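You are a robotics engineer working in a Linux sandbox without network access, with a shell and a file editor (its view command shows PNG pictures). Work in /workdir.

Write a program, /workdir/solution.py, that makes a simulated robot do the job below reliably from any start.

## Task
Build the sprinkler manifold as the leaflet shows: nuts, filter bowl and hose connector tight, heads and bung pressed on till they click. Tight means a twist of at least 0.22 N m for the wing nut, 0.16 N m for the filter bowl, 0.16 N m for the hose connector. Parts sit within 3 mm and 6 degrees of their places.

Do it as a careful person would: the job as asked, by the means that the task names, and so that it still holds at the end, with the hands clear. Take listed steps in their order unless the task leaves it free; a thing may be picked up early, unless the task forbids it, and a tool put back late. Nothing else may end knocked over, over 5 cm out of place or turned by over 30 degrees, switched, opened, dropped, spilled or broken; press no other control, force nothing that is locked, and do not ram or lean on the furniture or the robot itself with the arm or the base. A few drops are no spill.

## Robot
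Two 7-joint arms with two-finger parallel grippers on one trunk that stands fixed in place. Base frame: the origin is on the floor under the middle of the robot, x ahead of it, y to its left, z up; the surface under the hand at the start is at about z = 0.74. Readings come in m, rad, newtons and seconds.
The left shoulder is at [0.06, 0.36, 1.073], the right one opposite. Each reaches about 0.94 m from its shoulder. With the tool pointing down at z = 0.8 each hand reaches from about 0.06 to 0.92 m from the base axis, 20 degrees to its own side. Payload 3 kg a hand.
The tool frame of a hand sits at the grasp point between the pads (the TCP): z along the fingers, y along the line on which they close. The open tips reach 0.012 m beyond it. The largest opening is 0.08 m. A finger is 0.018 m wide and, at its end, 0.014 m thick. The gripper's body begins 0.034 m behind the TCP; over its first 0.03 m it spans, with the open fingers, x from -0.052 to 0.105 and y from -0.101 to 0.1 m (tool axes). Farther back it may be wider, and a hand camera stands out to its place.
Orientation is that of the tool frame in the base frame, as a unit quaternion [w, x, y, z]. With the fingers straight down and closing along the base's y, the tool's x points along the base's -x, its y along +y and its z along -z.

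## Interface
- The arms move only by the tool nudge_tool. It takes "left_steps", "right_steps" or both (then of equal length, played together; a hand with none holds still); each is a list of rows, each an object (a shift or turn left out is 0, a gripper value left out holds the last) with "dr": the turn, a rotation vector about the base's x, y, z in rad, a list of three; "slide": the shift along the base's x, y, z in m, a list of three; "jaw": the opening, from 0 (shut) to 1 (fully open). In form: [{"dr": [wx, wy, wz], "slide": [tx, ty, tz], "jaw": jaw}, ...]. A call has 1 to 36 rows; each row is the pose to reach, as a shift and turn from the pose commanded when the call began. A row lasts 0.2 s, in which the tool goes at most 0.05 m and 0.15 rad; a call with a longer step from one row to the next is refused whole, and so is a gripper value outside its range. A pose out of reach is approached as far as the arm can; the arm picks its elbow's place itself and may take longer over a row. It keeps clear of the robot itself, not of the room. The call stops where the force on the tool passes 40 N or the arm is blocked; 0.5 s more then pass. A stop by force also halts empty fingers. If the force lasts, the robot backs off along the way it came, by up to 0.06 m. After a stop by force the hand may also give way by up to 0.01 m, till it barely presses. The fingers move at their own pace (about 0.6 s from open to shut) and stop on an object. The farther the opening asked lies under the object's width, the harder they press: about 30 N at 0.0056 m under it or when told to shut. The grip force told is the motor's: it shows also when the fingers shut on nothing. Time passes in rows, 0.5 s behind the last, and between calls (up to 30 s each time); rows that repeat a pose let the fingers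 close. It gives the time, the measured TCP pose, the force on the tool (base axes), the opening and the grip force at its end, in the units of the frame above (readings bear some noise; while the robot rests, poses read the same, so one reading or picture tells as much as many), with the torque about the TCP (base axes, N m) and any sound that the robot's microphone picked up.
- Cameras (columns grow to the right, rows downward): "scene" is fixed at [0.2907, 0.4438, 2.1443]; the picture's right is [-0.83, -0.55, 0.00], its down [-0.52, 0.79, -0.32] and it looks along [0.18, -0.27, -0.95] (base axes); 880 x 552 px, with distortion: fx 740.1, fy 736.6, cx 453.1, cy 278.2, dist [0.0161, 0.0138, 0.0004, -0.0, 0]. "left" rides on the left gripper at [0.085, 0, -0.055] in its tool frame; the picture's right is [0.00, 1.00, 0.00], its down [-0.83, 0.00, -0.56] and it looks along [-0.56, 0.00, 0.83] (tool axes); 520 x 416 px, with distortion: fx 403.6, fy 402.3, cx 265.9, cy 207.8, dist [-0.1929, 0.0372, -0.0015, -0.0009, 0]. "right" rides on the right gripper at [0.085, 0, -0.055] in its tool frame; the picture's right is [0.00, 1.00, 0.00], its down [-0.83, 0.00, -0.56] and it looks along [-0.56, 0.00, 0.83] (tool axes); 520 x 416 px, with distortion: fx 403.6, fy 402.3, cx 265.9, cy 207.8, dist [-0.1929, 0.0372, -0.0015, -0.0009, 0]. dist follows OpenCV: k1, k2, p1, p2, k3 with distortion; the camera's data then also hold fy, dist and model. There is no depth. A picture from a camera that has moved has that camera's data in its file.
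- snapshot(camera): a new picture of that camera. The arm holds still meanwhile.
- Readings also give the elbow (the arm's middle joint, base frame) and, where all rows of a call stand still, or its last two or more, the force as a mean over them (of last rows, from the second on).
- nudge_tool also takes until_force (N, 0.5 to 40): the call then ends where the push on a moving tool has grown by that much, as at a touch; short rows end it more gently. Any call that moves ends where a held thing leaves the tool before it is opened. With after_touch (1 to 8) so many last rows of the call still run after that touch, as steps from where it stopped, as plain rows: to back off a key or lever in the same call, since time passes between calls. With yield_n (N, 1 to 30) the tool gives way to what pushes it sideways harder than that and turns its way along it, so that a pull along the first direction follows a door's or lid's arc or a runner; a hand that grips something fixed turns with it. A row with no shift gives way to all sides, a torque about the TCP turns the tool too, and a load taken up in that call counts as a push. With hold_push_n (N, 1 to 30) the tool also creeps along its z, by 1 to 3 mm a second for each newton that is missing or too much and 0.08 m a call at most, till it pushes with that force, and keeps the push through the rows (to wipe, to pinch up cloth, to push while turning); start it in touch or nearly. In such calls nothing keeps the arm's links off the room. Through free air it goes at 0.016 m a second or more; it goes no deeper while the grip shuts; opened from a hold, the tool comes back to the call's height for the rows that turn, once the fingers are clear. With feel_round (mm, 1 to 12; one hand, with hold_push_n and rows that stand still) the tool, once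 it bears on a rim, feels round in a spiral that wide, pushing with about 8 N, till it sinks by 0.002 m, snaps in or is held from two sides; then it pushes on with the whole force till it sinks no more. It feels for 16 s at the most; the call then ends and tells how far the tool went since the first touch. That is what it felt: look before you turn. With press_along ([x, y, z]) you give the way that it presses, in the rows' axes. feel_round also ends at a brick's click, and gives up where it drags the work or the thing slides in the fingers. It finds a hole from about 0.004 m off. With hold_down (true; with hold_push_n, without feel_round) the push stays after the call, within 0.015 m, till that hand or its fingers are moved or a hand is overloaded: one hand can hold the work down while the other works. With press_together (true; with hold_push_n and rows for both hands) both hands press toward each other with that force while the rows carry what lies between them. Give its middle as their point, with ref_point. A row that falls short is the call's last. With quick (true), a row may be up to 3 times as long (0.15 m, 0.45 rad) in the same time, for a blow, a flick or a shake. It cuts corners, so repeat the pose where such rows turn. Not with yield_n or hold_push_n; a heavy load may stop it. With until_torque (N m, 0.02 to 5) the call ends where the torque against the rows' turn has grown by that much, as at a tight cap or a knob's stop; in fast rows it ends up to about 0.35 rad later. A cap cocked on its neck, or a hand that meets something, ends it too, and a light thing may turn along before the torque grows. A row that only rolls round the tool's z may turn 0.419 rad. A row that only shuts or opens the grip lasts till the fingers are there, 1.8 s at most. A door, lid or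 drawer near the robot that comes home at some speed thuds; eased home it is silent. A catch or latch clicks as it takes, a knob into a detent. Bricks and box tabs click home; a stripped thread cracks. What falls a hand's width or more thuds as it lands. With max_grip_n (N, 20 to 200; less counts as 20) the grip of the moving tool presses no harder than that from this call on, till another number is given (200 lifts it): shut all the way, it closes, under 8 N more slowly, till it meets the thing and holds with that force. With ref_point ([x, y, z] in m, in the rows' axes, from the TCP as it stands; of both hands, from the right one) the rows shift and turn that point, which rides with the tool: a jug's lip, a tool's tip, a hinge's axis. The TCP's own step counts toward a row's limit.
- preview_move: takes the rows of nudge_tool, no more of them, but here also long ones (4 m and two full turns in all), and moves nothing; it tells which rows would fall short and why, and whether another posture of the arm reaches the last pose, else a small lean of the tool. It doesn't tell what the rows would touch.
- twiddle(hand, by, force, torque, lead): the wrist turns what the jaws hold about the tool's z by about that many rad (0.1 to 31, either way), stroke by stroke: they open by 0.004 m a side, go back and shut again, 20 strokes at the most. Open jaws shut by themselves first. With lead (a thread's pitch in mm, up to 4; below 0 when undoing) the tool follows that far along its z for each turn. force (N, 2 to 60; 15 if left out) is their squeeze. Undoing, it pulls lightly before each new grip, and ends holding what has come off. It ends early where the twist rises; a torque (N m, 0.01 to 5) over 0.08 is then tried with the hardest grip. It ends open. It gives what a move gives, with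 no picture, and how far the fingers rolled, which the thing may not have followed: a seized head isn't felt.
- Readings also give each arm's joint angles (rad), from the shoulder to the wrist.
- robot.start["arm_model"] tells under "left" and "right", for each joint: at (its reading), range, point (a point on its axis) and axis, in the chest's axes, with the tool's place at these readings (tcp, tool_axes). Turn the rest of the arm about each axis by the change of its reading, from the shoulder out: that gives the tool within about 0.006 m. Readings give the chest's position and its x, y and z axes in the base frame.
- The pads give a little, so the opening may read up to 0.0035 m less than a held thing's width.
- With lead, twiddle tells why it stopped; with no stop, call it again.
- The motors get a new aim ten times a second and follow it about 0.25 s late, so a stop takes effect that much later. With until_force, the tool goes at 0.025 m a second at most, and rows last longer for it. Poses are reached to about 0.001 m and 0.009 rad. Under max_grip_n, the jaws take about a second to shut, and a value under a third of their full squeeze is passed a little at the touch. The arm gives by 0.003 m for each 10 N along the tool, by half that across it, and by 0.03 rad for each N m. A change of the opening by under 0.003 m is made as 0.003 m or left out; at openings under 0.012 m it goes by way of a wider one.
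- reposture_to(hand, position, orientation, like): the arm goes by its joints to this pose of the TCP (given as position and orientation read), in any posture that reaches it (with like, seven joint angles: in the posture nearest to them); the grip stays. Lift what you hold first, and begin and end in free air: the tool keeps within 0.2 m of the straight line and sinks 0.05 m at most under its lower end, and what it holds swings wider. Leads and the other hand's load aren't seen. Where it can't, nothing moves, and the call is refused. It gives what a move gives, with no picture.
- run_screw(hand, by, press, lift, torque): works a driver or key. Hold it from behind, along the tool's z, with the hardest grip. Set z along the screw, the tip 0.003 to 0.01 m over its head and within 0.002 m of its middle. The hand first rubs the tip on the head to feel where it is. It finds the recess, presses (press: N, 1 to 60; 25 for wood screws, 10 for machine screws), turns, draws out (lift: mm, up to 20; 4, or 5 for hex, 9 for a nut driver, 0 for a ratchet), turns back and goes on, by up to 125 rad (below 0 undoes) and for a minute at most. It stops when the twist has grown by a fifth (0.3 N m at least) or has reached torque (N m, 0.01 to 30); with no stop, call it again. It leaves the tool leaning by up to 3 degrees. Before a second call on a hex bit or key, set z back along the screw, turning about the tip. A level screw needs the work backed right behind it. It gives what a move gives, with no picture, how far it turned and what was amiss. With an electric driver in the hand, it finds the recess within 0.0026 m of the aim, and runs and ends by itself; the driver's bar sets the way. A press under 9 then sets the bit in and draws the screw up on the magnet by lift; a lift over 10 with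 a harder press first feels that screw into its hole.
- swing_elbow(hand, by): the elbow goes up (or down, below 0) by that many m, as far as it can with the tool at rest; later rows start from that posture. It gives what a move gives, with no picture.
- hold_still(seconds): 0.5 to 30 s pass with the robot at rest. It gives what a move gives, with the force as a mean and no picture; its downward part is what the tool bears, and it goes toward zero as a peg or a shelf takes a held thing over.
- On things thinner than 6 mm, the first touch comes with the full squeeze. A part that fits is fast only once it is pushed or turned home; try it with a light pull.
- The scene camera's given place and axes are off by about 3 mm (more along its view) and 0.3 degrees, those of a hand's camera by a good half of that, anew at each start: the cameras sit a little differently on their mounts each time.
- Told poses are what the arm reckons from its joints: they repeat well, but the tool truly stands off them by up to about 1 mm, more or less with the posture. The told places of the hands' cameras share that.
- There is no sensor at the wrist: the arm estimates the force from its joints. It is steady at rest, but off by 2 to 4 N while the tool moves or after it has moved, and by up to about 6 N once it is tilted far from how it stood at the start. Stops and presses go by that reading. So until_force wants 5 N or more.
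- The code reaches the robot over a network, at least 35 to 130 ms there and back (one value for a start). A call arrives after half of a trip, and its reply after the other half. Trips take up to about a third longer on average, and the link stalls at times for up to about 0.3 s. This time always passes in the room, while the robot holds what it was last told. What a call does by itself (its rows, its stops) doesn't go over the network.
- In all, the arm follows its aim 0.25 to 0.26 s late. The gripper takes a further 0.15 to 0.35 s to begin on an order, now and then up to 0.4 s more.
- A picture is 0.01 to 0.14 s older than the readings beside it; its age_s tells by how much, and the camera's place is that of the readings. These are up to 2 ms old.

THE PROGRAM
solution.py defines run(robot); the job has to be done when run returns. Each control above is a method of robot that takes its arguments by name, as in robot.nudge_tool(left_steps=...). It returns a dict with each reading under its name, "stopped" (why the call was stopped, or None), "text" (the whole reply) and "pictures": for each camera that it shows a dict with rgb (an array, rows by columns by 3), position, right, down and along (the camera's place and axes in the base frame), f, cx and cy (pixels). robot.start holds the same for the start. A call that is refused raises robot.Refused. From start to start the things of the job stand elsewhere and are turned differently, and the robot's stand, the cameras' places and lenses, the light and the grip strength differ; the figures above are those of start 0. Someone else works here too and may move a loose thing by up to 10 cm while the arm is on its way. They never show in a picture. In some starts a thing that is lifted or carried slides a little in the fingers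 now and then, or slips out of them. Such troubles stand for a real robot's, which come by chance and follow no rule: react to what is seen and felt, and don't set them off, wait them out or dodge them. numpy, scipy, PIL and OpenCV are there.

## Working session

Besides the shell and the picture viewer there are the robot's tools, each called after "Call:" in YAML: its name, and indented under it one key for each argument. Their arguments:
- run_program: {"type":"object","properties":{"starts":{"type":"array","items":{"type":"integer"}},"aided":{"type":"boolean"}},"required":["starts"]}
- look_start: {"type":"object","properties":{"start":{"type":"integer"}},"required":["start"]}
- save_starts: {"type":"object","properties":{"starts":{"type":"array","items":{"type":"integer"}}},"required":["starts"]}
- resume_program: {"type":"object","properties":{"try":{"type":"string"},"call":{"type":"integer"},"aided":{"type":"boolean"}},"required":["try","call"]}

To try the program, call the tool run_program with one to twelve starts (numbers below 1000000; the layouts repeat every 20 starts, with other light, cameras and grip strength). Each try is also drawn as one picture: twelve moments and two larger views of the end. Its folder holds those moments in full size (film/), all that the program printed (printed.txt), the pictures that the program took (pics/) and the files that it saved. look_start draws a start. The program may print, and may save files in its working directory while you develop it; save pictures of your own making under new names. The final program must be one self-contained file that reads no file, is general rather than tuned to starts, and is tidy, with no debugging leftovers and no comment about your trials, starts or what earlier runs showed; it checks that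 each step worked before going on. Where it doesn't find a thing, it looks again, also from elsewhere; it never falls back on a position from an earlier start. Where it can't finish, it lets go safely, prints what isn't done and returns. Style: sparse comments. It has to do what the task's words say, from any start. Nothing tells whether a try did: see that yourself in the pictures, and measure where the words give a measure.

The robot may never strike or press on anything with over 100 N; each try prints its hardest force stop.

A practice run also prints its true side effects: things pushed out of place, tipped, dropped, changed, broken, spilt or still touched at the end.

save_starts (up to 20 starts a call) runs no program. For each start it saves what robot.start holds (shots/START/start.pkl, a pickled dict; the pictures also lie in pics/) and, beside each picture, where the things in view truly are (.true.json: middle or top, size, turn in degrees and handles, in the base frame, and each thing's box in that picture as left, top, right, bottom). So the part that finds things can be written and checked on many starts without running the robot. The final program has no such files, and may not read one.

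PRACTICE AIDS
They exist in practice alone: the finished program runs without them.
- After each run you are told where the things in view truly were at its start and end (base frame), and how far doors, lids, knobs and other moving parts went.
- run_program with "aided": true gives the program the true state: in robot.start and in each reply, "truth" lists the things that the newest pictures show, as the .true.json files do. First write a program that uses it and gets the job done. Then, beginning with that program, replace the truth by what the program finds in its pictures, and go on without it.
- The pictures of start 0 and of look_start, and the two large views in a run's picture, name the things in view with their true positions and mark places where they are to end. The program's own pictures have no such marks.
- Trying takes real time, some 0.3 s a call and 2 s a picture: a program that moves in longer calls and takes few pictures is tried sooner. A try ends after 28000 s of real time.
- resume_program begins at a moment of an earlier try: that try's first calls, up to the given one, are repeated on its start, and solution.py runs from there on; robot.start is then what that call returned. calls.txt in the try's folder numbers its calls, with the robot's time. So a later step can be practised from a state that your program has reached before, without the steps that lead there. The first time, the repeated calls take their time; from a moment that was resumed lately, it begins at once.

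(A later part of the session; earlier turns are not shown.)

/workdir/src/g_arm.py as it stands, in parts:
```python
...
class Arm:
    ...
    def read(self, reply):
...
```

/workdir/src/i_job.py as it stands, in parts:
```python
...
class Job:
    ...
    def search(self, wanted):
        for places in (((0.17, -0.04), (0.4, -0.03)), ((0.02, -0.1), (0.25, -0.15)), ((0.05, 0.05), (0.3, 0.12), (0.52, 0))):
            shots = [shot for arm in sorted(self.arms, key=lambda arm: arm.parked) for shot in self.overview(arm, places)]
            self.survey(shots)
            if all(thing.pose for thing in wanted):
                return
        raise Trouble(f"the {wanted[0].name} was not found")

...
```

Call:
run_program:
  starts: [123,124,125,126,127,128,129,130,131,132]

```text
start 123: the program ran to its end; ended at 1784 s after 775 calls; force stops 0; side effects: none; picture: runs/043_start123/film.png
truly, at the start (base frame, m): manifold pipe middle [0.5, 0.001, 0.775], turned -95.0 degrees; rubber grommet middle [0.45, -0.403, 0.763], turned -4.0 degrees; long riser middle [0.655, -0.309, 0.818], turned -95.0 degrees; rubber grommet middle [0.427, -0.283, 0.763], turned -141.0 degrees; short riser middle [0.609, -0.331, 0.792], turned -18.0 degrees; rubber grommet middle [0.519, -0.45, 0.763], turned -9.0 degrees; medium riser middle [0.661, -0.249, 0.808], turned -95.0 degrees; filter screen middle [0.604, 0.316, 0.779], turned 92.0 degrees; wing nut middle [0.568, 0.244, 0.759], turned -169.0 degrees; wing nut middle [0.484, 0.299, 0.759], turned 69.0 degrees; red sprinkler head middle [0.595, -0.377, 0.765], turned 173.0 degrees; green sprinkler head middle [0.423, -0.357, 0.765], turned -102.0 degrees; blue sprinkler head middle [0.7, -0.443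, 0.765], turned -123.0 degrees; filter bowl middle [0.698, 0.404, 0.773], turned -138.0 degrees; hose connector middle [0.527, 0.364, 0.768], turned 47.0 degrees; flushing bung middle [0.539, 0.202, 0.765], turned -119.0 degrees
truly, at the end (base frame, m): manifold pipe middle [0.633, -0.012, 0.8], turned -95.0 degrees; rubber grommet middle [0.647, 0.008, 0.821], turned -64.0 degrees; long riser middle [0.647, 0.008, 0.874], turned -66.0 degrees; rubber grommet middle [0.643, -0.047, 0.821], turned -113.0 degrees; short riser middle [0.643, -0.047, 0.854], turned -166.0 degrees; rubber grommet middle [0.638, -0.102, 0.821], turned 68.0 degrees; medium riser middle [0.638, -0.102, 0.864], turned -108.0 degrees; wing nut middle [0.605, -0.055, 0.792], turned 50.0 degrees; wing nut middle [0.613, 0.037, 0.792], turned -118.0 degrees; red sprinkler head middle [0.647, 0.008, 0.938], turned -157.0 degrees; green sprinkler head middle [0.643, -0.047, 0.898], turned -118.0 degrees; blue sprinkler head middle [0.638, -0.102, 0.918], turned -94.0 degrees; filter bowl middle [0.652, 0.068, 0.845], turned -28.0 degrees; hose connector middle [0.657, 0.125, 0.833], turned 41.0 degrees; flushing bung middle [0.634, -0.152, 0.822], turned -140.0 degrees; riser block middle [0.655, -0.309, 0.764], turned -95.0 degrees

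start 124: the program ran to its end; ended at 1939 s after 829 calls; force stops 5, the hardest at 132 N; side effects: none; picture: runs/043_start124/film.png
truly, at the start (base frame, m): manifold pipe middle [0.648, 0.117, 0.775], turned -89.0 degrees; rubber grommet middle [0.655, -0.217, 0.763], turned -25.0 degrees; long riser middle [0.834, -0.175, 0.818], turned -89.0 degrees; rubber grommet middle [0.683, -0.321, 0.763], turned 79.0 degrees; short riser middle [0.784, -0.086, 0.792], turned -91.0 degrees; rubber grommet middle [0.725, -0.108, 0.763], turned 90.0 degrees; medium riser middle [0.833, -0.115, 0.808], turned -89.0 degrees; filter screen middle [0.606, 0.402, 0.779], turned -73.0 degrees; wing nut middle [0.616, 0.352, 0.759], turned -15.0 degrees; wing nut middle [0.802, 0.52, 0.759], turned -68.0 degrees; red sprinkler head middle [0.629, -0.134, 0.765], turned 135.0 degrees; green sprinkler head middle [0.736, -0.219, 0.765], turned -169.0 degrees; blue sprinkler head middle [0.856, -0.293, 0.765], turned 59.0 degrees; filter bowl middle [0.9, 0.511, 0.773], turned -34.0 degrees; hose connector middle [0.66, 0.48, 0.768], turned -2.0 degrees; flushing bung middle [0.711, 0.475, 0.765], turned -91.0 degrees
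truly, at the end (base frame, m): manifold pipe middle [0.783, 0.118, 0.8], turned -89.0 degrees; rubber grommet middle [0.796, 0.03, 0.821], turned -15.0 degrees; long riser middle [0.795, 0.14, 0.874], turned -15.0 degrees; rubber grommet middle [0.796, 0.14, 0.821], turned 53.0 degrees; short riser middle [0.796, 0.084, 0.854], turned -45.0 degrees; rubber grommet middle [0.796, 0.084, 0.821], turned 67.0 degrees; medium riser middle [0.796, 0.029, 0.864], turned -120.0 degrees; wing nut middle [0.758, 0.165, 0.792], turned -101.0 degrees; wing nut middle [0.759, 0.073, 0.792], turned 62.0 degrees; red sprinkler head middle [0.795, 0.14, 0.938], turned 165.0 degrees; green sprinkler head middle [0.796, 0.084, 0.898], turned 116.0 degrees; blue sprinkler head middle [0.796, 0.029, 0.918], turned 14.0 degrees; filter bowl middle [0.794, 0.2, 0.845], turned 75.0 degrees; hose connector middle [0.793, 0.258, 0.833], turned 60.0 degrees; flushing bung middle [0.797, -0.02, 0.822], turned 28.0 degrees
the fingers did not find the right wing nut's wings
the medium riser's grommet is not right down

start 125: the program ran to its end; ended at 1988 s after 861 calls; force stops 13, the hardest at 61 N; side effects: none; picture: runs/043_start125/film.png
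truly, at the start (base frame, m): manifold pipe middle [0.536, 0.035, 0.775], turned 84.0 degrees; rubber grommet middle [0.596, -0.31, 0.763], turned -24.0 degrees; long riser middle [0.721, -0.312, 0.818], turned -93.0 degrees; rubber grommet middle [0.51, -0.359, 0.763], turned -87.0 degrees; short riser middle [0.649, -0.418, 0.792], turned 97.0 degrees; rubber grommet middle [0.597, -0.432, 0.763], turned 159.0 degrees; medium riser middle [0.724, -0.252, 0.808], turned -93.0 degrees; filter screen middle [0.548, 0.338, 0.779], turned 158.0 degrees; wing nut middle [0.587, 0.407, 0.759], turned 42.0 degrees; wing nut middle [0.555, 0.276, 0.759], turned 166.0 degrees; red sprinkler head middle [0.712, -0.552, 0.752], turned -11.0 degrees; green sprinkler head middle [0.562, -0.195, 0.765], turned -68.0 degrees; blue sprinkler head middle [0.523, -0.416, 0.765], turned -38.0 degrees; filter bowl middle [0.716, 0.224, 0.773], turned -13.0 degrees; hose connector middle [0.65, 0.368, 0.768], turned -1.0 degrees; flushing bung middle [0.731, 0.393, 0.765], turned 72.0 degrees
truly, at the end (base frame, m): manifold pipe middle [0.691, -0.016, 0.8], turned -93.0 degrees; rubber grommet middle [0.702, -0.051, 0.821], turned 7.0 degrees; long riser middle [0.706, 0.005, 0.874], turned -64.0 degrees; rubber grommet middle [0.705, 0.004, 0.821], turned -133.0 degrees; short riser middle [0.702, -0.051, 0.854], turned 131.0 degrees; rubber grommet middle [0.699, -0.106, 0.821], turned -111.0 degrees; medium riser middle [0.699, -0.106, 0.864], turned -121.0 degrees; wing nut middle [0.664, -0.059, 0.792], turned 59.0 degrees; wing nut middle [0.669, 0.033, 0.792], turned -113.0 degrees; green sprinkler head middle [0.702, -0.051, 0.898], turned -52.0 degrees; blue sprinkler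 head middle [0.699, -0.106, 0.918], turned -27.0 degrees; filter bowl middle [0.708, 0.064, 0.845], turned 137.0 degrees; hose connector middle [0.711, 0.122, 0.833], turned 32.0 degrees; flushing bung middle [0.696, -0.156, 0.822], turned 132.0 degrees
the right wing nut is not in the grip (12.9 mm)
the filter bowl is not where it was
the medium riser's grommet is not right down
the long riser is not right down

start 126: the program ran to its end; ended at 1595 s after 714 calls; force stops 0; side effects: none; picture: runs/043_start126/film.png
truly, at the start (base frame, m): manifold pipe middle [0.606, 0.056, 0.775], turned -93.0 degrees; rubber grommet middle [0.605, -0.2, 0.763], turned 77.0 degrees; long riser middle [0.772, -0.248, 0.818], turned -93.0 degrees; rubber grommet middle [0.605, -0.371, 0.763], turned -35.0 degrees; short riser middle [0.817, -0.334, 0.792], turned -98.0 degrees; rubber grommet middle [0.554, -0.213, 0.763], turned -7.0 degrees; medium riser middle [0.775, -0.188, 0.808], turned -93.0 degrees; filter screen middle [0.663, 0.277, 0.779], turned 159.0 degrees; wing nut middle [0.831, 0.427, 0.759], turned -176.0 degrees; wing nut middle [0.793, 0.315, 0.759], turned -114.0 degrees; red sprinkler head middle [0.659, -0.137, 0.765], turned 95.0 degrees; green sprinkler head middle [0.72, -0.368, 0.765], turned -83.0 degrees; blue sprinkler head middle [0.618, -0.274, 0.765], turned -99.0 degrees; filter bowl middle [0.673, 0.445, 0.773], turned -37.0 degrees; hose connector middle [0.608, 0.426, 0.768], turned -109.0 degrees; flushing bung middle [0.631, 0.323, 0.765], turned 85.0 degrees
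truly, at the end (base frame, m): manifold pipe middle [0.741, 0.047, 0.8], turned -93.0 degrees; rubber grommet middle [0.749, -0.042, 0.821], turned 112.0 degrees; long riser middle [0.755, 0.069, 0.874], turned -16.0 degrees; rubber grommet middle [0.755, 0.068, 0.821], turned -141.0 degrees; short riser middle [0.752, 0.013, 0.854], turned -70.0 degrees; rubber grommet middle [0.752, 0.013, 0.821], turned -3.0 degrees; medium riser middle [0.749, -0.042, 0.864], turned -106.0 degrees; wing nut middle [0.719, 0.096, 0.792], turned -124.0 degrees; wing nut middle [0.715, 0.004, 0.792], turned -111.0 degrees; red sprinkler head middle [0.755, 0.069, 0.938], turned 79.0 degrees; green sprinkler head middle [0.752, 0.013, 0.898], turned -52.0 degrees; blue sprinkler head middle [0.749, -0.042, 0.918], turned -84.0 degrees; filter bowl middle [0.758, 0.128, 0.845], turned -29.0 degrees; hose connector middle [0.761, 0.186, 0.833], turned 45.0 degrees; flushing bung middle [0.746, -0.092, 0.822], turned -139.0 degrees

start 127: the program ran to its end; ended at 1754 s after 771 calls; force stops 0; side effects: none; picture: runs/043_start127/film.png
truly, at the start (base frame, m): manifold pipe middle [0.59, 0.054, 0.775], turned -90.0 degrees; rubber grommet middle [0.709, -0.24, 0.763], turned 21.0 degrees; long riser middle [0.773, -0.24, 0.818], turned -90.0 degrees; rubber grommet middle [0.573, -0.25, 0.763], turned -135.0 degrees; short riser middle [0.557, -0.374, 0.792], turned -105.0 degrees; rubber grommet middle [0.636, -0.355, 0.763], turned -48.0 degrees; medium riser middle [0.773, -0.18, 0.808], turned -90.0 degrees; filter screen middle [0.744, 0.349, 0.779], turned 171.0 degrees; wing nut middle [0.574, 0.453, 0.759], turned -30.0 degrees;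 wing nut middle [0.57, 0.402, 0.759], turned -84.0 degrees; red sprinkler head middle [0.543, -0.141, 0.765], turned 83.0 degrees; green sprinkler head middle [0.709, -0.353, 0.765], turned 138.0 degrees; blue sprinkler head middle [0.642, -0.142, 0.765], turned -90.0 degrees; filter bowl middle [0.663, 0.395, 0.773], turned 2.0 degrees; hose connector middle [0.775, 0.422, 0.768], turned 0.0 degrees; flushing bung middle [0.575, 0.252, 0.765], turned 49.0 degrees
truly, at the end (base frame, m): manifold pipe middle [0.725, 0.055, 0.8], turned -90.0 degrees; rubber grommet middle [0.737, 0.076, 0.821], turned 22.0 degrees; long riser middle [0.738, 0.076, 0.874], turned -15.0 degrees; rubber grommet middle [0.739, -0.035, 0.821], turned -135.0 degrees; short riser middle [0.737, 0.022, 0.854], turned -75.0 degrees; rubber grommet middle [0.737, 0.022, 0.821], turned 4.0 degrees; medium riser middle [0.739, -0.034, 0.864], turned -105.0 degrees; wing nut middle [0.701, 0.101, 0.792], turned 65.0 degrees; wing nut middle [0.701, 0.009, 0.792], turned -121.0 degrees; red sprinkler head middle [0.738, 0.076, 0.938], turned 98.0 degrees; green sprinkler head middle [0.737, 0.022, 0.898], turned 168.0 degrees; blue sprinkler head middle [0.739, -0.033, 0.918], turned -91.0 degrees; filter bowl middle [0.737, 0.136, 0.845], turned 64.0 degrees; hose connector middle [0.736, 0.194, 0.833], turned -163.0 degrees; flushing bung middle [0.738, -0.084, 0.822], turned 80.0 degrees
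the fingers did not find the right wing nut's wings

start 128: the program ran to its end; ended at 1696 s after 758 calls; force stops 0; side effects: none; picture: runs/043_start128/film.png
truly, at the start (base frame, m): manifold pipe middle [0.546, 0.039, 0.775], turned -94.0 degrees; rubber grommet middle [0.532, -0.165, 0.763], turned -89.0 degrees; long riser middle [0.707, -0.267, 0.818], turned -94.0 degrees; rubber grommet middle [0.618, -0.414, 0.763], turned 152.0 degrees; short riser middle [0.475, -0.319, 0.792], turned 6.0 degrees; rubber grommet middle [0.632, -0.259, 0.763], turned -103.0 degrees; medium riser middle [0.712, -0.207, 0.808], turned -94.0 degrees; filter screen middle [0.534, 0.31, 0.779], turned -54.0 degrees; wing nut middle [0.721, 0.369, 0.759], turned -43.0 degrees; wing nut middle [0.735, 0.303, 0.759], turned -95.0 degrees; red sprinkler head middle [0.494, -0.21, 0.765], turned 27.0 degrees; green sprinkler head middle [0.669, -0.413, 0.765], turned 50.0 degrees; blue sprinkler head middle [0.501, -0.399, 0.765], turned -109.0 degrees; filter bowl middle [0.795, 0.396, 0.773], turned 95.0 degrees; hose connector middle [0.627, 0.436, 0.768], turned -149.0 degrees; flushing bung middle [0.547, 0.413, 0.765], turned 148.0 degrees
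truly, at the end (base frame, m): manifold pipe middle [0.68, 0.029, 0.8], turned -94.0 degrees; rubber grommet middle [0.69, -0.006, 0.821], turned -88.0 degrees; long riser middle [0.694, 0.05, 0.874], turned -77.0 degrees; rubber grommet middle [0.695, 0.05, 0.821], turned -143.0 degrees; short riser middle [0.69, -0.006, 0.854], turned 37.0 degrees; rubber grommet middle [0.687, -0.06, 0.821], turned -67.0 degrees; medium riser middle [0.687, -0.06, 0.864], turned -104.0 degrees; wing nut middle [0.654, -0.013, 0.792], turned -114.0 degrees; wing nut middle [0.66, 0.078, 0.792], turned 66.0 degrees; red sprinkler head middle [0.694, 0.05, 0.938], turned 57.0 degrees; green sprinkler head middle [0.69, -0.006, 0.898], turned 78.0 degrees; blue sprinkler head middle [0.687, -0.06, 0.918], turned -78.0 degrees; filter bowl middle [0.698, 0.109, 0.845], turned 61.0 degrees; hose connector middle [0.702, 0.167, 0.833], turned 106.0 degrees; flushing bung middle [0.683, -0.11, 0.822], turned -151.0 degrees
the left wing nut is not where it was
the left wing nut is not where it was

start 129: the program ran to its end; ended at 1910 s after 842 calls; force stops 6, the hardest at 204 N; side effects: none; picture: runs/043_start129/film.png
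truly, at the start (base frame, m): manifold pipe middle [0.627, -0.019, 0.775], turned -88.0 degrees; rubber grommet middle [0.597, -0.453, 0.763], turned 142.0 degrees; long riser middle [0.819, -0.307, 0.818], turned -88.0 degrees; rubber grommet middle [0.612, -0.224, 0.763], turned -17.0 degrees; short riser middle [0.737, -0.415, 0.792], turned -128.0 degrees; rubber grommet middle [0.776, -0.476, 0.753], turned -32.0 degrees; medium riser middle [0.817, -0.247, 0.808], turned -88.0 degrees; filter screen middle [0.569, 0.274, 0.779], turned 141.0 degrees; wing nut middle [0.717, 0.259, 0.759], turned 5.0 degrees; wing nut middle [0.768, 0.252, 0.759], turned -23.0 degrees; red sprinkler head middle [0.86, -0.505, 0.753], turned 75.0 degrees; green sprinkler head middle [0.634, -0.387, 0.765], turned 17.0 degrees; blue sprinkler head middle [0.728, -0.238, 0.765], turned -21.0 degrees; filter bowl middle [0.608, 0.203, 0.773], turned 27.0 degrees; hose connector middle [0.747, 0.389, 0.768], turned 118.0 degrees; flushing bung middle [0.607, 0.354, 0.765], turned 153.0 degrees
truly, at the end (base frame, m): manifold pipe middle [0.763, -0.015, 0.8], turned -88.0 degrees; rubber grommet middle [0.779, -0.103, 0.821], turned -158.0 degrees; rubber grommet middle [0.775, 0.006, 0.821], turned 46.0 degrees; medium riser middle [0.778, -0.104, 0.864], turned -119.0 degrees; wing nut middle [0.74, -0.061, 0.792], turned 75.0 degrees; blue sprinkler head middle [0.779, -0.103, 0.918], turned -21.0 degrees; flushing bung middle [0.78, -0.154, 0.822], turned -132.0 degrees
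the long riser's grommet does not sit right in the hand
the long riser's grommet is not right down

start 130: the program ran to its end; ended at 1812 s after 784 calls; force stops 0; side effects: none; picture: runs/043_start130/film.png
truly, at the start (base frame, m): manifold pipe middle [0.536, 0.023, 0.775], turned -96.0 degrees; rubber grommet middle [0.611, -0.268, 0.763], turned 105.0 degrees; long riser middle [0.689, -0.288, 0.818], turned -96.0 degrees; rubber grommet middle [0.623, -0.324, 0.763], turned -95.0 degrees; short riser middle [0.585, -0.196, 0.792], turned 116.0 degrees; rubber grommet middle [0.565, -0.343, 0.763], turned 114.0 degrees; medium riser middle [0.695, -0.228, 0.808], turned -96.0 degrees; filter screen middle [0.614, 0.364, 0.779], turned -102.0 degrees; wing nut middle [0.735, 0.391, 0.759], turned 41.0 degrees; wing nut middle [0.539, 0.392, 0.759], turned -176.0 degrees; red sprinkler head middle [0.484, -0.392, 0.765], turned -106.0 degrees; green sprinkler head middle [0.483, -0.319, 0.765], turned -142.0 degrees; blue sprinkler head middle [0.684, -0.431, 0.765], turned -46.0 degrees; filter bowl middle [0.71, 0.246, 0.773], turned 28.0 degrees; hose connector middle [0.611, 0.272, 0.768], turned 121.0 degrees; flushing bung middle [0.725, 0.334, 0.765], turned -95.0 degrees
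truly, at the end (base frame, m): manifold pipe middle [0.67, 0.008, 0.8], turned -96.0 degrees; rubber grommet middle [0.679, -0.026, 0.821], turned 144.0 degrees; long riser middle [0.685, 0.028, 0.874], turned -67.0 degrees; rubber grommet middle [0.674, -0.082, 0.821], turned -51.0 degrees; short riser middle [0.68, -0.027, 0.854], turned 137.0 degrees; rubber grommet middle [0.685, 0.028, 0.821], turned 52.0 degrees; medium riser middle [0.673, -0.082, 0.864], turned -110.0 degrees; wing nut middle [0.642, -0.033, 0.792], turned 60.0 degrees; wing nut middle [0.651, 0.058, 0.792], turned -117.0 degrees; red sprinkler head middle [0.685, 0.028, 0.938], turned -76.0 degrees; green sprinkler head middle [0.68, -0.027, 0.899], turned -140.0 degrees; blue sprinkler head middle [0.673, -0.082, 0.918], turned -16.0 degrees; filter bowl middle [0.691, 0.088, 0.845], turned 158.0 degrees; hose connector middle [0.697, 0.145, 0.833], turned -148.0 degrees; flushing bung middle [0.669, -0.131, 0.822], turned -150.0 degrees
the right wing nut slipped out of the hand
the right wing nut slipped out of the hand

start 131: the program ran to its end; ended at 1679 s after 737 calls; force stops 0; side effects: none; picture: runs/043_start131/film.png
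truly, at the start (base frame, m): manifold pipe middle [0.648, 0.014, 0.775], turned -90.0 degrees; rubber grommet middle [0.656, -0.22, 0.763], turned -90.0 degrees; long riser middle [0.831, -0.279, 0.818], turned -90.0 degrees; rubber grommet middle [0.611, -0.253, 0.763], turned -12.0 degrees; short riser middle [0.878, -0.419, 0.792], turned 2.0 degrees; rubber grommet middle [0.74, -0.201, 0.763], turned -22.0 degrees; medium riser middle [0.831, -0.219, 0.808], turned -90.0 degrees; filter screen middle [0.598, 0.313, 0.779], turned 155.0 degrees; wing nut middle [0.698, 0.211, 0.759], turned 64.0 degrees; wing nut middle [0.709, 0.37, 0.759], turned -36.0 degrees; red sprinkler head middle [0.776, -0.353, 0.765], turned 151.0 degrees; green sprinkler head middle [0.715, -0.092, 0.765], turned 90.0 degrees; blue sprinkler head middle [0.648, -0.406, 0.765], turned 162.0 degrees; filter bowl middle [0.772, 0.298, 0.774], turned -93.0 degrees; hose connector middle [0.616, 0.384, 0.768], turned -178.0 degrees; flushing bung middle [0.616, 0.253, 0.765], turned -13.0 degrees
truly, at the end (base frame, m): manifold pipe middle [0.782, 0.014, 0.8], turned -90.0 degrees; filter bowl middle [0.794, 0.095, 0.845], turned 100.0 degrees; hose connector middle [0.793, 0.153, 0.833], turned 62.0 degrees
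the left wing nut is not in the grip (14.0 mm)
the red head is not where it was
the red head is not where it was

start 132: the program ran to its end; ended at 1809 s after 787 calls; force stops 0; side effects: none; picture: runs/043_start132/film.png
truly, at the start (base frame, m): manifold pipe middle [0.636, 0.039, 0.775], turned 99.0 degrees; rubber grommet middle [0.723, -0.261, 0.763], turned 155.0 degrees; long riser middle [0.835, -0.304, 0.818], turned -89.0 degrees; rubber grommet middle [0.631, -0.204, 0.763], turned -65.0 degrees; short riser middle [0.795, -0.309, 0.792], turned 106.0 degrees; rubber grommet middle [0.805, -0.454, 0.763], turned 0.0 degrees; medium riser middle [0.834, -0.244, 0.808], turned -89.0 degrees; filter screen middle [0.665, 0.266, 0.779], turned -70.0 degrees; wing nut middle [0.845, 0.398, 0.759], turned -122.0 degrees; wing nut middle [0.656, 0.344, 0.759], turned 12.0 degrees; red sprinkler head middle [0.908, -0.386, 0.765], turned 109.0 degrees; green sprinkler head middle [0.665, -0.419, 0.765], turned -64.0 degrees; blue sprinkler head middle [0.745, -0.357, 0.765], turned 75.0 degrees; filter bowl middle [0.905, 0.369, 0.773], turned -127.0 degrees; hose connector middle [0.784, 0.264, 0.768], turned -5.0 degrees; flushing bung middle [0.768, 0.347, 0.765], turned -145.0 degrees
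truly, at the end (base frame, m): manifold pipe middle [0.78, -0.011, 0.8], turned -89.0 degrees; rubber grommet middle [0.794, -0.044, 0.821], turned -178.0 degrees; long riser middle [0.793, 0.011, 0.874], turned -59.0 degrees; rubber grommet middle [0.795, -0.099, 0.821], turned -23.0 degrees; short riser middle [0.794, -0.044, 0.854], turned 119.0 degrees; rubber grommet middle [0.793, 0.011, 0.821], turned -5.0 degrees; medium riser middle [0.795, -0.1, 0.864], turned -120.0 degrees; wing nut middle [0.755, 0.035, 0.792], turned -110.0 degrees; wing nut middle [0.758, -0.057, 0.792], turned 68.0 degrees; red sprinkler head middle [0.793, 0.011, 0.938], turned 154.0 degrees; green sprinkler head middle [0.794, -0.044, 0.898], turned -34.0 degrees; blue sprinkler head middle [0.795, -0.1, 0.918], turned 90.0 degrees; filter bowl middle [0.79, 0.071, 0.845], turned 46.0 degrees; hose connector middle [0.789, 0.129, 0.833], turned 105.0 degrees; flushing bung middle [0.796, -0.149, 0.822], turned 170.0 degrees
```

```bash
cd /workdir && grep -n "FORCE" runs/043_*/log.txt | cut -c1-200; for s in 124 125 129; do echo "--- $s"; grep -n "pressed 30" runs/043_start$s/log.txt | cut -c1-700; done
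```

```text
runs/043_start124/log.txt:165:  FORCE eft hand): the force on the tool passed its limit at 132 N (the readin
runs/043_start124/log.txt:170:  FORCE eft hand): the force on the tool passed its limit at 40 N (the reading
runs/043_start125/log.txt:198:  FORCE ight hand): the force on the tool passed its limit at 40 N (the readin
runs/043_start125/log.txt:213:  FORCE ight hand): the force on the tool passed its limit at 49 N (the readin
runs/043_start125/log.txt:227:  FORCE ight hand): the force on the tool passed its limit at 41 N (the readin
runs/043_start125/log.txt:229:  FORCE ight hand): the force on the tool passed its limit at 51 N (the readin
runs/043_start125/log.txt:246:  FORCE ight hand): the force on the tool passed its limit at 40 N (the readin
runs/043_start125/log.txt:248:  FORCE ight hand): the force on the tool passed its limit at 61 N (the readin
runs/043_start125/log.txt:263:  FORCE ight hand): the force on the tool passed its limit at 48 N (the readin
runs/043_start125/log.txt:278:  FORCE ight hand): the force on the tool passed its limit at 50 N (the readin
runs/043_start129/log.txt:182:  FORCE ight hand): the force on the tool passed its limit at 204 N (the readi
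runs/043_start129/log.txt:184:  FORCE ight hand): the force on the tool passed its limit at 40 N (the readin
runs/043_start129/log.txt:197:  FORCE ight hand): the force on the tool passed its limit at 49 N (the readin
--- 124
173:  pressed 30 0.48 [-6.6  3.2  8.3] t: 1397.1
187:  pressed 30 -2.96 [-6.5  5.5 29.6] t: 1421.8
205:  pressed 30 0.15 [0.1 0.9 9.1] t: 1460.7
244:  pressed 30 0.85 [2.  1.3 9.5] t: 1613.5
--- 125
174:  pressed 30 -0.61 [-9.4  5.5 29.3] t: 1474.6
200:  pressed 30 -0.51 [-1.5  0.5  5. ] t: 1544.3
215:  pressed 30 1.38 [ 1.9 -0.1  7.7] t: 1564.8
231:  pressed 30 -1.32 [-3.1 -0.8  4.6] t: 1585.3
250:  pressed 30 1.8 [-1.6 -1.3  7.4] t: 1616.0
265:  pressed 30 -0.01 [-3.8  0.1  6.6] t: 1636.7
280:  pressed 30 -0.92 [-8.6 -3.8 30.4] t: 1658.3
--- 129
186:  pressed 30 -0.78 [-5.3 -3.1  8.8] t: 1460.6
201:  pressed 30 -0.1 [-15.1  -7.6  30.6] t: 1488.8
216:  pressed 30 0.63 [-0.3  1.7  6.6] t: 1516.9
233:  pressed 30 -0.82 [-2.6 -1.2  8.9] t: 1551.2
```

```bash
cd /workdir && awk '/== medium riser.s grommet/,/== long riser.s grommet/' runs/043_start124/log.txt | cut -c1-170 | head -80
```

```text
== medium riser's grommet call 549 t 1296.0 cpu 57
[552][554] inspect medium riser's grommet [(0.94, 0, 0, [335.0, -145.0, 11.0])]
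 move medium riser's grommet left -45/10 -45/10 7.02 True 0
[557]  hover 0.86 [1. 1.] [0.32 0.04 0.05]
[561]  picked 0.79 17.2 [0.03 0.46 0.58]
[563]  hold 0.77 [-0.05 -0.19 -0.04] 0.77 [ 0.01 -0.18 -0.1 ] 0.0 [1.   0.72]
  push 7 3.5/13 [ 0.51 -0.13]
  push 13 5.7/13 [ 1.11 -0.23]
  push 20 7.5/13 [ 1.01 -0.03]
  push 27 10.5/13 [ 1.61 -0.43]
[572]  seen 0.82 0.82 [0.18 0.21 3.88] 0.59 0.0
  pressed 13 3.31
  pressed 20 1.81
  pressed 27 0.81
  FORCE eft hand): the force on the tool passed its limit at 132 N (the readin
  pressed 34 -1.59
[581]  seen 0.67 0.85 [0.14 0.14 3.33] 0.58 0.0
  pressed 13 1.58
  pressed 20 0.68
  FORCE eft hand): the force on the tool passed its limit at 40 N (the reading
  pressed 27 1.38
  pressed 34 0.98
  pressed 30 0.48 [-6.6  3.2  8.3] t: 1397.1
left_position: [0.8017, 0.0272, 0.8471]
left_orientation: [0.103, 0.257, 0.961, -0.029]
left_force: [-6.6, 3.2, 8.3]
left_mean force: [-10.02, 6.1, 23.18]
left_ft_torque: [0.06, 0.12, 0.06]
left_opening: 0.0
left_gripper_force: 0.0
left_joint angles: [0.239, 1.059, 0.29, 1.086, -0.293, 0.8
[591]  seen 0.83 0.85 [-0.01  0.09  2.68] 0.56 0.0
  pressed 13 1.34
  pressed 20 -0.36
  pressed 27 0.04
  pressed 34 0.64
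  pressed 30 -2.96 [-6.5  5.5 29.6] t: 1421.8
left_position: [0.803, 0.0266, 0.8438]
left_orientation: [0.107, 0.257, 0.96, -0.025]
left_force: [-6.5, 5.5, 29.6]
left_mean force: [-6.03, 4.72, 26.18]
left_ft_torque: [0.09, 0.26, 0.1]
left_opening: 0.0
left_gripper_force: 0.3
left_joint angles: [0.253, 1.068, 0.269, 1.077, -0.286, 0.81
  STOP it fell short [  0.8    0.03   0.86 -29.94  10.32  -5.85] [  0.8    0.03   0.88 -29.97  11.13  -5.95] [ 0.25  1.04  0.27  1.09 -0.28  0.84  0.01] [ 0.6 -0.5  1.3]
[601]  seen 0.68 0.85 [0.15 0.32 2.88] 0.58 0.0
!! the medium riser's grommet is not right down call 601
[604]  seen 0.66 0.82 [ 0.18 -0.33  1.35] 0.76 0.0
[606]  seen 0.67 0.83 [ 0.17 -0.33  1.23] 0.84 0.0
  pressed 13 1.05
  pressed 20 0.55
  pressed 27 0.65
  pressed 34 0.25
  pressed 30 0.15 [0.1 0.9 9.1] t: 1460.7
left_position: [0.8043, 0.0274, 0.8467]
left_orientation: [0.104, 0.132, 0.986, -0.014]
left_force: [0.1, 0.9, 9.1]
left_mean force: [-8.47, 3.79, 22.58]
left_ft_torque: [0.25, 0.18, 0.05]
left_opening: 0.0
left_gripper_force: 0.1
left_joint angles: [0.321, 1.061, 0.173, 1.056, -0.239, 0.8
[615]  seen 0.65 0.81 [0.09 0.28 4.29] 0.86 0.0
  pressed 13 2.39
  pressed 20 0.69
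  pressed 27 0.39
  pressed 34 -3.11
[624]  seen 0.46 0.78 [0.18 0.44 3.26] 0.91 0.0
  pressed 13 2.0
  pressed 20 0.4
  pressed 27 0.0
  pressed 34 -1.4
[633]  seen 0.89 0.83 [0.02 0.03 0.51] 0.88 0.0
== long riser's grommet call 633 t 1511.0 cpu 63
```

```bash
cd /workdir && cat > gs.py <<'EOF'
import re,glob,sys
for f in sorted(glob.glob('runs/%s/log.txt'%sys.argv[1])):
    for sec in open(f).read().split('== ')[1:]:
        name=sec.split(' call')[0]
        if not re.search(sys.argv[2],name): continue
        o=[]
        for l in sec.split('\n'):
            m=re.search(r'move .* (left|right) (\S+) (\S+) \S+ True',l)
            if m: o.append(m[1][0]+m[3])
            m=re.search(r'push (\d+) ([-\d.]+)/',l)
            if m: o.append('%s'%(m[2]))
            m=re.search(r'(?:\[(\d+)\])?\s+seen ([\d.]+) \S+ \[([^\]]*)\]',l)
            if m: o.append('|S%s(%s)@%s'%(m[3].split()[2],m[2][1:],m[1]))
            m=re.search(r'pressed (\d+) ([-\d.]+)',l)
            if m: o.append('P%s:%.1f'%(m[1],float(m[2])))
            m=re.search(r'limit at (\d+)',l)
            if m: o.append('F%s!'%m[1])
            if 'heard' in l: o.append('click')
        print(f[5:8],f.split('start')[1][:3],name[:3],' '.join(o))
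EOF
python3 gs.py '04[23]_*' grommet
```

```text
042 113 sho r30/10 3.2 4.8 7.5 14.1 |S0.26(.85)@618
042 113 med r45/0 4.1 5.5 8.0 9.2 |S5.17(.84)@640 P13:4.4 P20:3.6 P27:1.3 P34:-0.7 |S-0.(.9)@649
042 113 lon r60/10 5.8 13.9 |S-0.36(.83)@668
042 114 sho r30/10 3.8 6.3 13.9 |S-0.19(.86)@573
042 114 med r45/10 3.7 5.9 13.7 |S-0.02(.85)@594
042 114 lon r45/20 5.3 12.6 |S0.46(.85)@614
042 115 sho r30/20 3.5 7.5 13.9 |S-0.01(.88)@716
042 115 med r60/20 5.5 8.3 14.0 |S-0.22(.82)@737
042 115 lon r30/30 r30/30 3.7 4.0 6.1 8.4 |S5.82(.77)@766 P13:5.5 P20:4.6 P27:2.2 P34:1.8 |S1.22(.88)@None
042 116 sho l-30/0 4.0 10.1 14.3 |S0.08(.9)@544
042 116 med l-45/0 3.1 6.6 14.8 |S0.92(.75)@565
042 116 lon r60/10 2.9 5.5 13.6 |S1.82(.76)@586 P13:0.6 |S0.46(.81)@None
042 117 sho r30/0 4.1 6.8 14.2 |S1.44(.71)@688 P13:1.1 P20:1.3 P27:0.6 |S2.44(.76)@696 P13:2.3 P20:0.6 |S0.62(.86)@702
042 117 med r45/0 3.7 8.6 13.7 |S-0.06(.84)@722
042 117 lon r45/10 3.1 5.9 7.6 14.6 |S4.6(.73)@744 P13:3.5 P20:1.4 P27:1.3 P34:-0.0 |S0.32(.84)@753
042 118 sho l-30/0 1.9 1.8 1.4 0.5 0.6 4.0 6.2 13.9 |S6.03(.75)@628 P13:4.6 P20:3.4 P27:0.5 |S2.38(.78)@636 P13:0.9 P20:0.5 |S2.12(.78)@642 |S3.18(.81)@645 |S2.51(.79)@647 P13:0.4 |S1.63(.78)@652 P13:0.5 |S1.49(.76)@657
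042 118 med l-45/0 3.2 5.6 14.8 |S4.02(.77)@677 P13:2.5 P20:2.3 P27:0.7 P34:0.8 |S2.83(.79)@None P13:1.9 P20:1.5 P27:-0.5 |S0.2(.9)@693
042 118 lon l-60/0 3.6 5.8 14.7 |S0.26(.84)@714
042 119 sho l-30/0 4.0 13.5 |S0.52(.9)@548
042 119 med r45/0 r45/-10 1.6 3.7 5.7 15.0 |S6.3(.63)@603 P13:3.8 P20:1.4 P27:-0.3 |S0.84(.83)@611
042 119 lon r-45/-10 3.6 5.5 14.8 |S4.2(.75)@631 P13:1.8 P20:1.6 P27:-0.1 |S3.2(.74)@639 P13:1.8 P20:1.0 P27:-0.1 |S1.51(.73)@646
042 120 sho l-45/0 4.4 8.1 14.0 |S-0.01(.91)@556
042 120 med l-60/0 3.8 8.0 14.0 |S-0.19(.87)@577
042 120 lon l45/10 3.7 5.7 8.6 15.4 |S-0.3(.82)@599
042 121 sho r30/10 7.9 13.9 |S-0.54(.88)@571
042 121 med r45/0 5.9 14.2 |S-0.14(.83)@591
042 121 lon r60/20 3.4 5.7 7.8 14.3 |S-0.1(.81)@613
043 123 sho l-45/0 6.0 9.7 14.1 |S-0.09(.88)@608
043 123 med r45/-10 0.7 4.3 8.9 14.9 |S0.58(.87)@630
043 123 lon r-60/-10 5.4 14.1 |S-0.61(.89)@650
043 124 sho l-45/10 3.1 6.8 13.6 |S-0.27(.87)@549
043 124 med l-45/10 3.5 5.7 7.5 10.5 |S3.88(.82)@572 P13:3.3 P20:1.8 P27:0.8 F132! P34:-1.6 |S3.33(.67)@581 P13:1.6 P20:0.7 F40! P27:1.4 P34:1.0 P30:0.5 |S2.68(.83)@591 P13:1.3 P20:-0.4 P27:0.0 P34:0.6 P30:-3.0 |S2.88(.68)@601 |S1.35(.66)@604 |S1.23(.67)@606 P13:1.1 P20:0.6 P27:0.7 P34:0.2 P30:0.1 |S4.29(.65)@615 P13:2.4 P20:0.7 P27:0.4 P34:-3.1 |S3.26(.46)@624 P13:2.0 P20:0.4 P27:0.0 P34:-1.4 |S0.51(.89)@633
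043 124 lon l-60/0 4.1 10.5 13.7 |S0.96(.79)@670 P13:0.6 P20:-0.1 P27:-0.3 P34:-0.5 P30:0.8 |S1.18(.77)@680
043 125 sho r30/0 4.7 7.4 13.5 |S0.8(.85)@605 P13:-0.3 P20:-0.3 P27:-0.5 P34:-0.6 P30:-0.6 |S0.51(.89)@616
043 125 med r45/0 3.4 5.6 14.3 |S2.43(.72)@637 P13:2.1 P20:1.9 P27:-0.1 F40! P34:-0.4 P30:-0.5 |S1.32(.86)@647 P13:0.6 P20:0.2 P27:0.1 F49! P34:0.3 P30:1.4 |S1.98(.76)@656 P13:1.6 P20:1.0 F41! P27:0.9 F51! P34:1.5 P30:-1.3 |S2.33(.76)@665 |S1.94(.78)@668 |S1.78(.79)@670 P13:1.7 P20:1.1 F40! P27:0.0 F61! P34:2.0 P30:1.8 |S2.58(.76)@679 P13:2.0 P20:1.7 P27:0.3 F48! P34:1.4 P30:-0.0 |S2.04(.73)@688 P13:1.4 P20:0.4 P27:-0.7 F50! P34:0.5 P30:-0.9 |S0.35(.85)@698
043 125 lon r-60/-10 3.4 6.1 14.4 |S0.61(.82)@718
043 126 sho l-30/0 5.7 8.2 13.9 |S0.83(.86)@536 P13:-0.7 P20:-0.7 P27:-0.7 P34:-0.6 P30:-0.8 |S-0.16(.87)@547
043 126 med r45/0 3.7 8.1 14.0 |S-0.21(.84)@568
043 126 lon r45/10 3.2 7.6 14.3 |S0.14(.83)@589
043 127 sho r30/0 3.9 5.9 7.0 14.4 |S-0.07(.84)@601
043 127 med l-45/10 3.7 5.9 11.7 15.8 |S0.67(.84)@624
043 127 lon r45/10 5.8 13.7 |S0.03(.86)@None
043 128 sho l-45/0 5.1 7.8 15.8 |S0.14(.86)@574
043 128 med r45/0 5.7 13.8 |S-0.03(.87)@595
043 128 lon r60/0 5.7 8.4 14.1 |S0.22(.84)@616
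043 129 sho r30/0 3.9 6.3 11.7 14.3 |S0.16(.87)@551
043 129 med r45/0 3.4 7.6 14.0 |S-0.04(.85)@572
043 129 lon r90/25 r60/10 3.4 5.2 5.5 9.7 |S3.18(.76)@615 P13:3.3 P20:2.0 F204! P27:0.4 F40! P34:-0.4 P30:-0.8 |S3.98(.62)@625 P13:2.1 F49! P20:0.7 P27:0.4 P34:0.0 P30:-0.1 |S2.03(.77)@636 P13:0.7 P20:-0.1 P27:-0.2 P34:-0.5 P30:0.6 |S1.98(.79)@646 |S3.19(.85)@650 |S3.25(.85)@652 P13:1.0 P20:0.4 P27:0.6 P34:-0.4 P30:-0.8 |S0.65(.47)@661
043 130 sho r30/0 5.4 13.6 |S-0.06(.88)@602
043 130 med r45/0 5.4 13.7 |S-0.34(.84)@622
043 130 lon r-60/-10 5.6 13.6 |S-0.53(.86)@642
043 131 sho r30/10 5.8 14.1 |S0.27(.88)@532
043 131 med r45/0 5.9 14.1 |S-0.07(.86)@552
043 131 lon l45/20 3.8 6.1 13.7 |S-0.31(.91)@577
043 132 sho r30/0 3.6 6.5 14.6 |S3.58(.81)@595 P13:1.9 P20:-0.1 P27:-0.6 P34:-0.8 P30:-0.9 |S0.4(.87)@606
043 132 med r45/0 4.2 5.8 7.9 13.7 |S0.2(.87)@627
043 132 lon r60/10 4.9 5.3 8.2 13.4 |S-0.48(.82)@649
```

```bash
cd /workdir && cat cr.py rp.py && ./py cr.py 5 55 "medium riser's grommet" 043_124:561,563,572,581,591,601,604,615,624,633
```

```text
"""cr.py cols half 'thing' RUN_START:calls ... : enlarged raw crops round a thing (a word without ':' sets the thing)"""
from rp import *
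ims=[];lab=[];h=int(sys.argv[2])
for a in sys.argv[3:]:
    if ':' not in a: name=a; continue
    r,c=a.split(':'); R=records(r.replace('_','_start'))
    for k in c.split(','):
        B,A,arm,shot=world(R[int(k)])
        t=next(t for t in arm.load+B.things() if t.name==name); x,y=shot.project(t.centre).astype(int)+200
        im=cv2.copyMakeBorder(shot.rgb[:,:,::-1],200,200,200,200,cv2.BORDER_CONSTANT)[y-h:y+h,x-h:x+h][::-1,::-1]
        S=int(os.environ.get('S',300))
        ims.append(cv2.resize((255*(im/255.)**float(os.environ.get('G',0.55))).astype(np.uint8),(S,S),interpolation=cv2.INTER_CUBIC)); lab.append(r[4:]+':'+k)
mont(ims,'v/a.png',int(sys.argv[1]),1,lab)
"""./py rp.py RUN calls [thing] [crop] : overlay + classes for pictures of a run"""
from vis import *
import sys, os
_src=open('src/z_dev.py').read()
exec(_src[_src.index('def plain'):_src.index('def checkpoint')])
def rundir(r): return sorted(glob.glob('runs/%s*'%r))[0] if '_' not in r else 'runs/'+r
def records(r):
    d=rundir(r); out={}
    with open(d+'/shots.pkl','rb') as f:
        while True:
            try: n,side,pic,S=pickle.load(f)
            except EOFError: break
            out[S['n']]=(d,side,pic,S)
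    F=[f for f in sorted(glob.glob(d+'/pics/*.png'),key=lambda f:int(f.split('/')[-1].split('_')[0])) if '/000_' not in f]
    for k,f in zip(list(out)[::-1],F[::-1]): out[k][3]['file']=f
    return out
def picfile(rec):
    d,side,pic,S=rec
    return S['file']
def world(rec):
    d,side,pic,S=rec
    B=Bench(); A=[object.__new__(Arm) for _ in range(2)]; restore(B,A,S); arm=A[side=='right']
    p=dict(pic); p['rgb']=cv2.imread(picfile(rec))[:,:,::-1]
    shot=B.see(side,Shot(p,arm.mount,fingers(arm.pose,arm.opening)))
    return B,A,arm,shot
if __name__=='__main__':
    R=records(sys.argv[1])
    if len(sys.argv)<3: print({k:v[1][0] for k,v in R.items()}); sys.exit()
    ims=[];lab=[]
    mode=sys.argv[5] if len(sys.argv)>5 else 'oc'
    for k in [int(a) for a in sys.argv[2].split(',')]:
        B,A,arm,shot=world(R[k])
        things=[t for t in B.things(*arm.load) if t.name!='leaflet']+arm.load
        crop=int(sys.argv[4]) if len(sys.argv)>4 and sys.argv[4]!='0' else None
        if len(sys.argv)>3 and sys.argv[3]: things.sort(key=lambda t:t.name!=sys.argv[3])
        sc=max(1,round(200/crop)) if crop else 1
        def cut(im):
            im=cv2.resize(im[::-1,::-1],None,fx=sc,fy=sc,interpolation=cv2.INTER_NEAREST)
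            if crop:
                c=(shot.project(things[0].centre)*sc).astype(int); h=crop*sc
                im=cv2.copyMakeBorder(im,2*h,2*h,2*h,2*h,cv2.BORDER_CONSTANT); c=c.clip(-h,np.array(shot.size)*sc+h)+2*h; im=im[c[1]-h:c[1]+h,c[0]-h:c[0]+h]
            return im[::-1,::-1].copy()
        if 'r' in mode: ims.append(cut(shot.rgb[::-1,::-1,::-1])); lab.append(str(k))
        if 'o' in mode: ims.append(overlay(shot,things,scale=sc,crop=crop,gamma=0.7)); lab.append(str(k))
        if 'c' in mode: ims.append(cut(classes(shot))); lab.append(str(k))
    mont(ims,'v/a.png',min(len(ims),4 if ims[0].shape[1]<450 else 3) if len(ims)!=4 or ims[0].shape[1]<450 else 2,1,lab)
```

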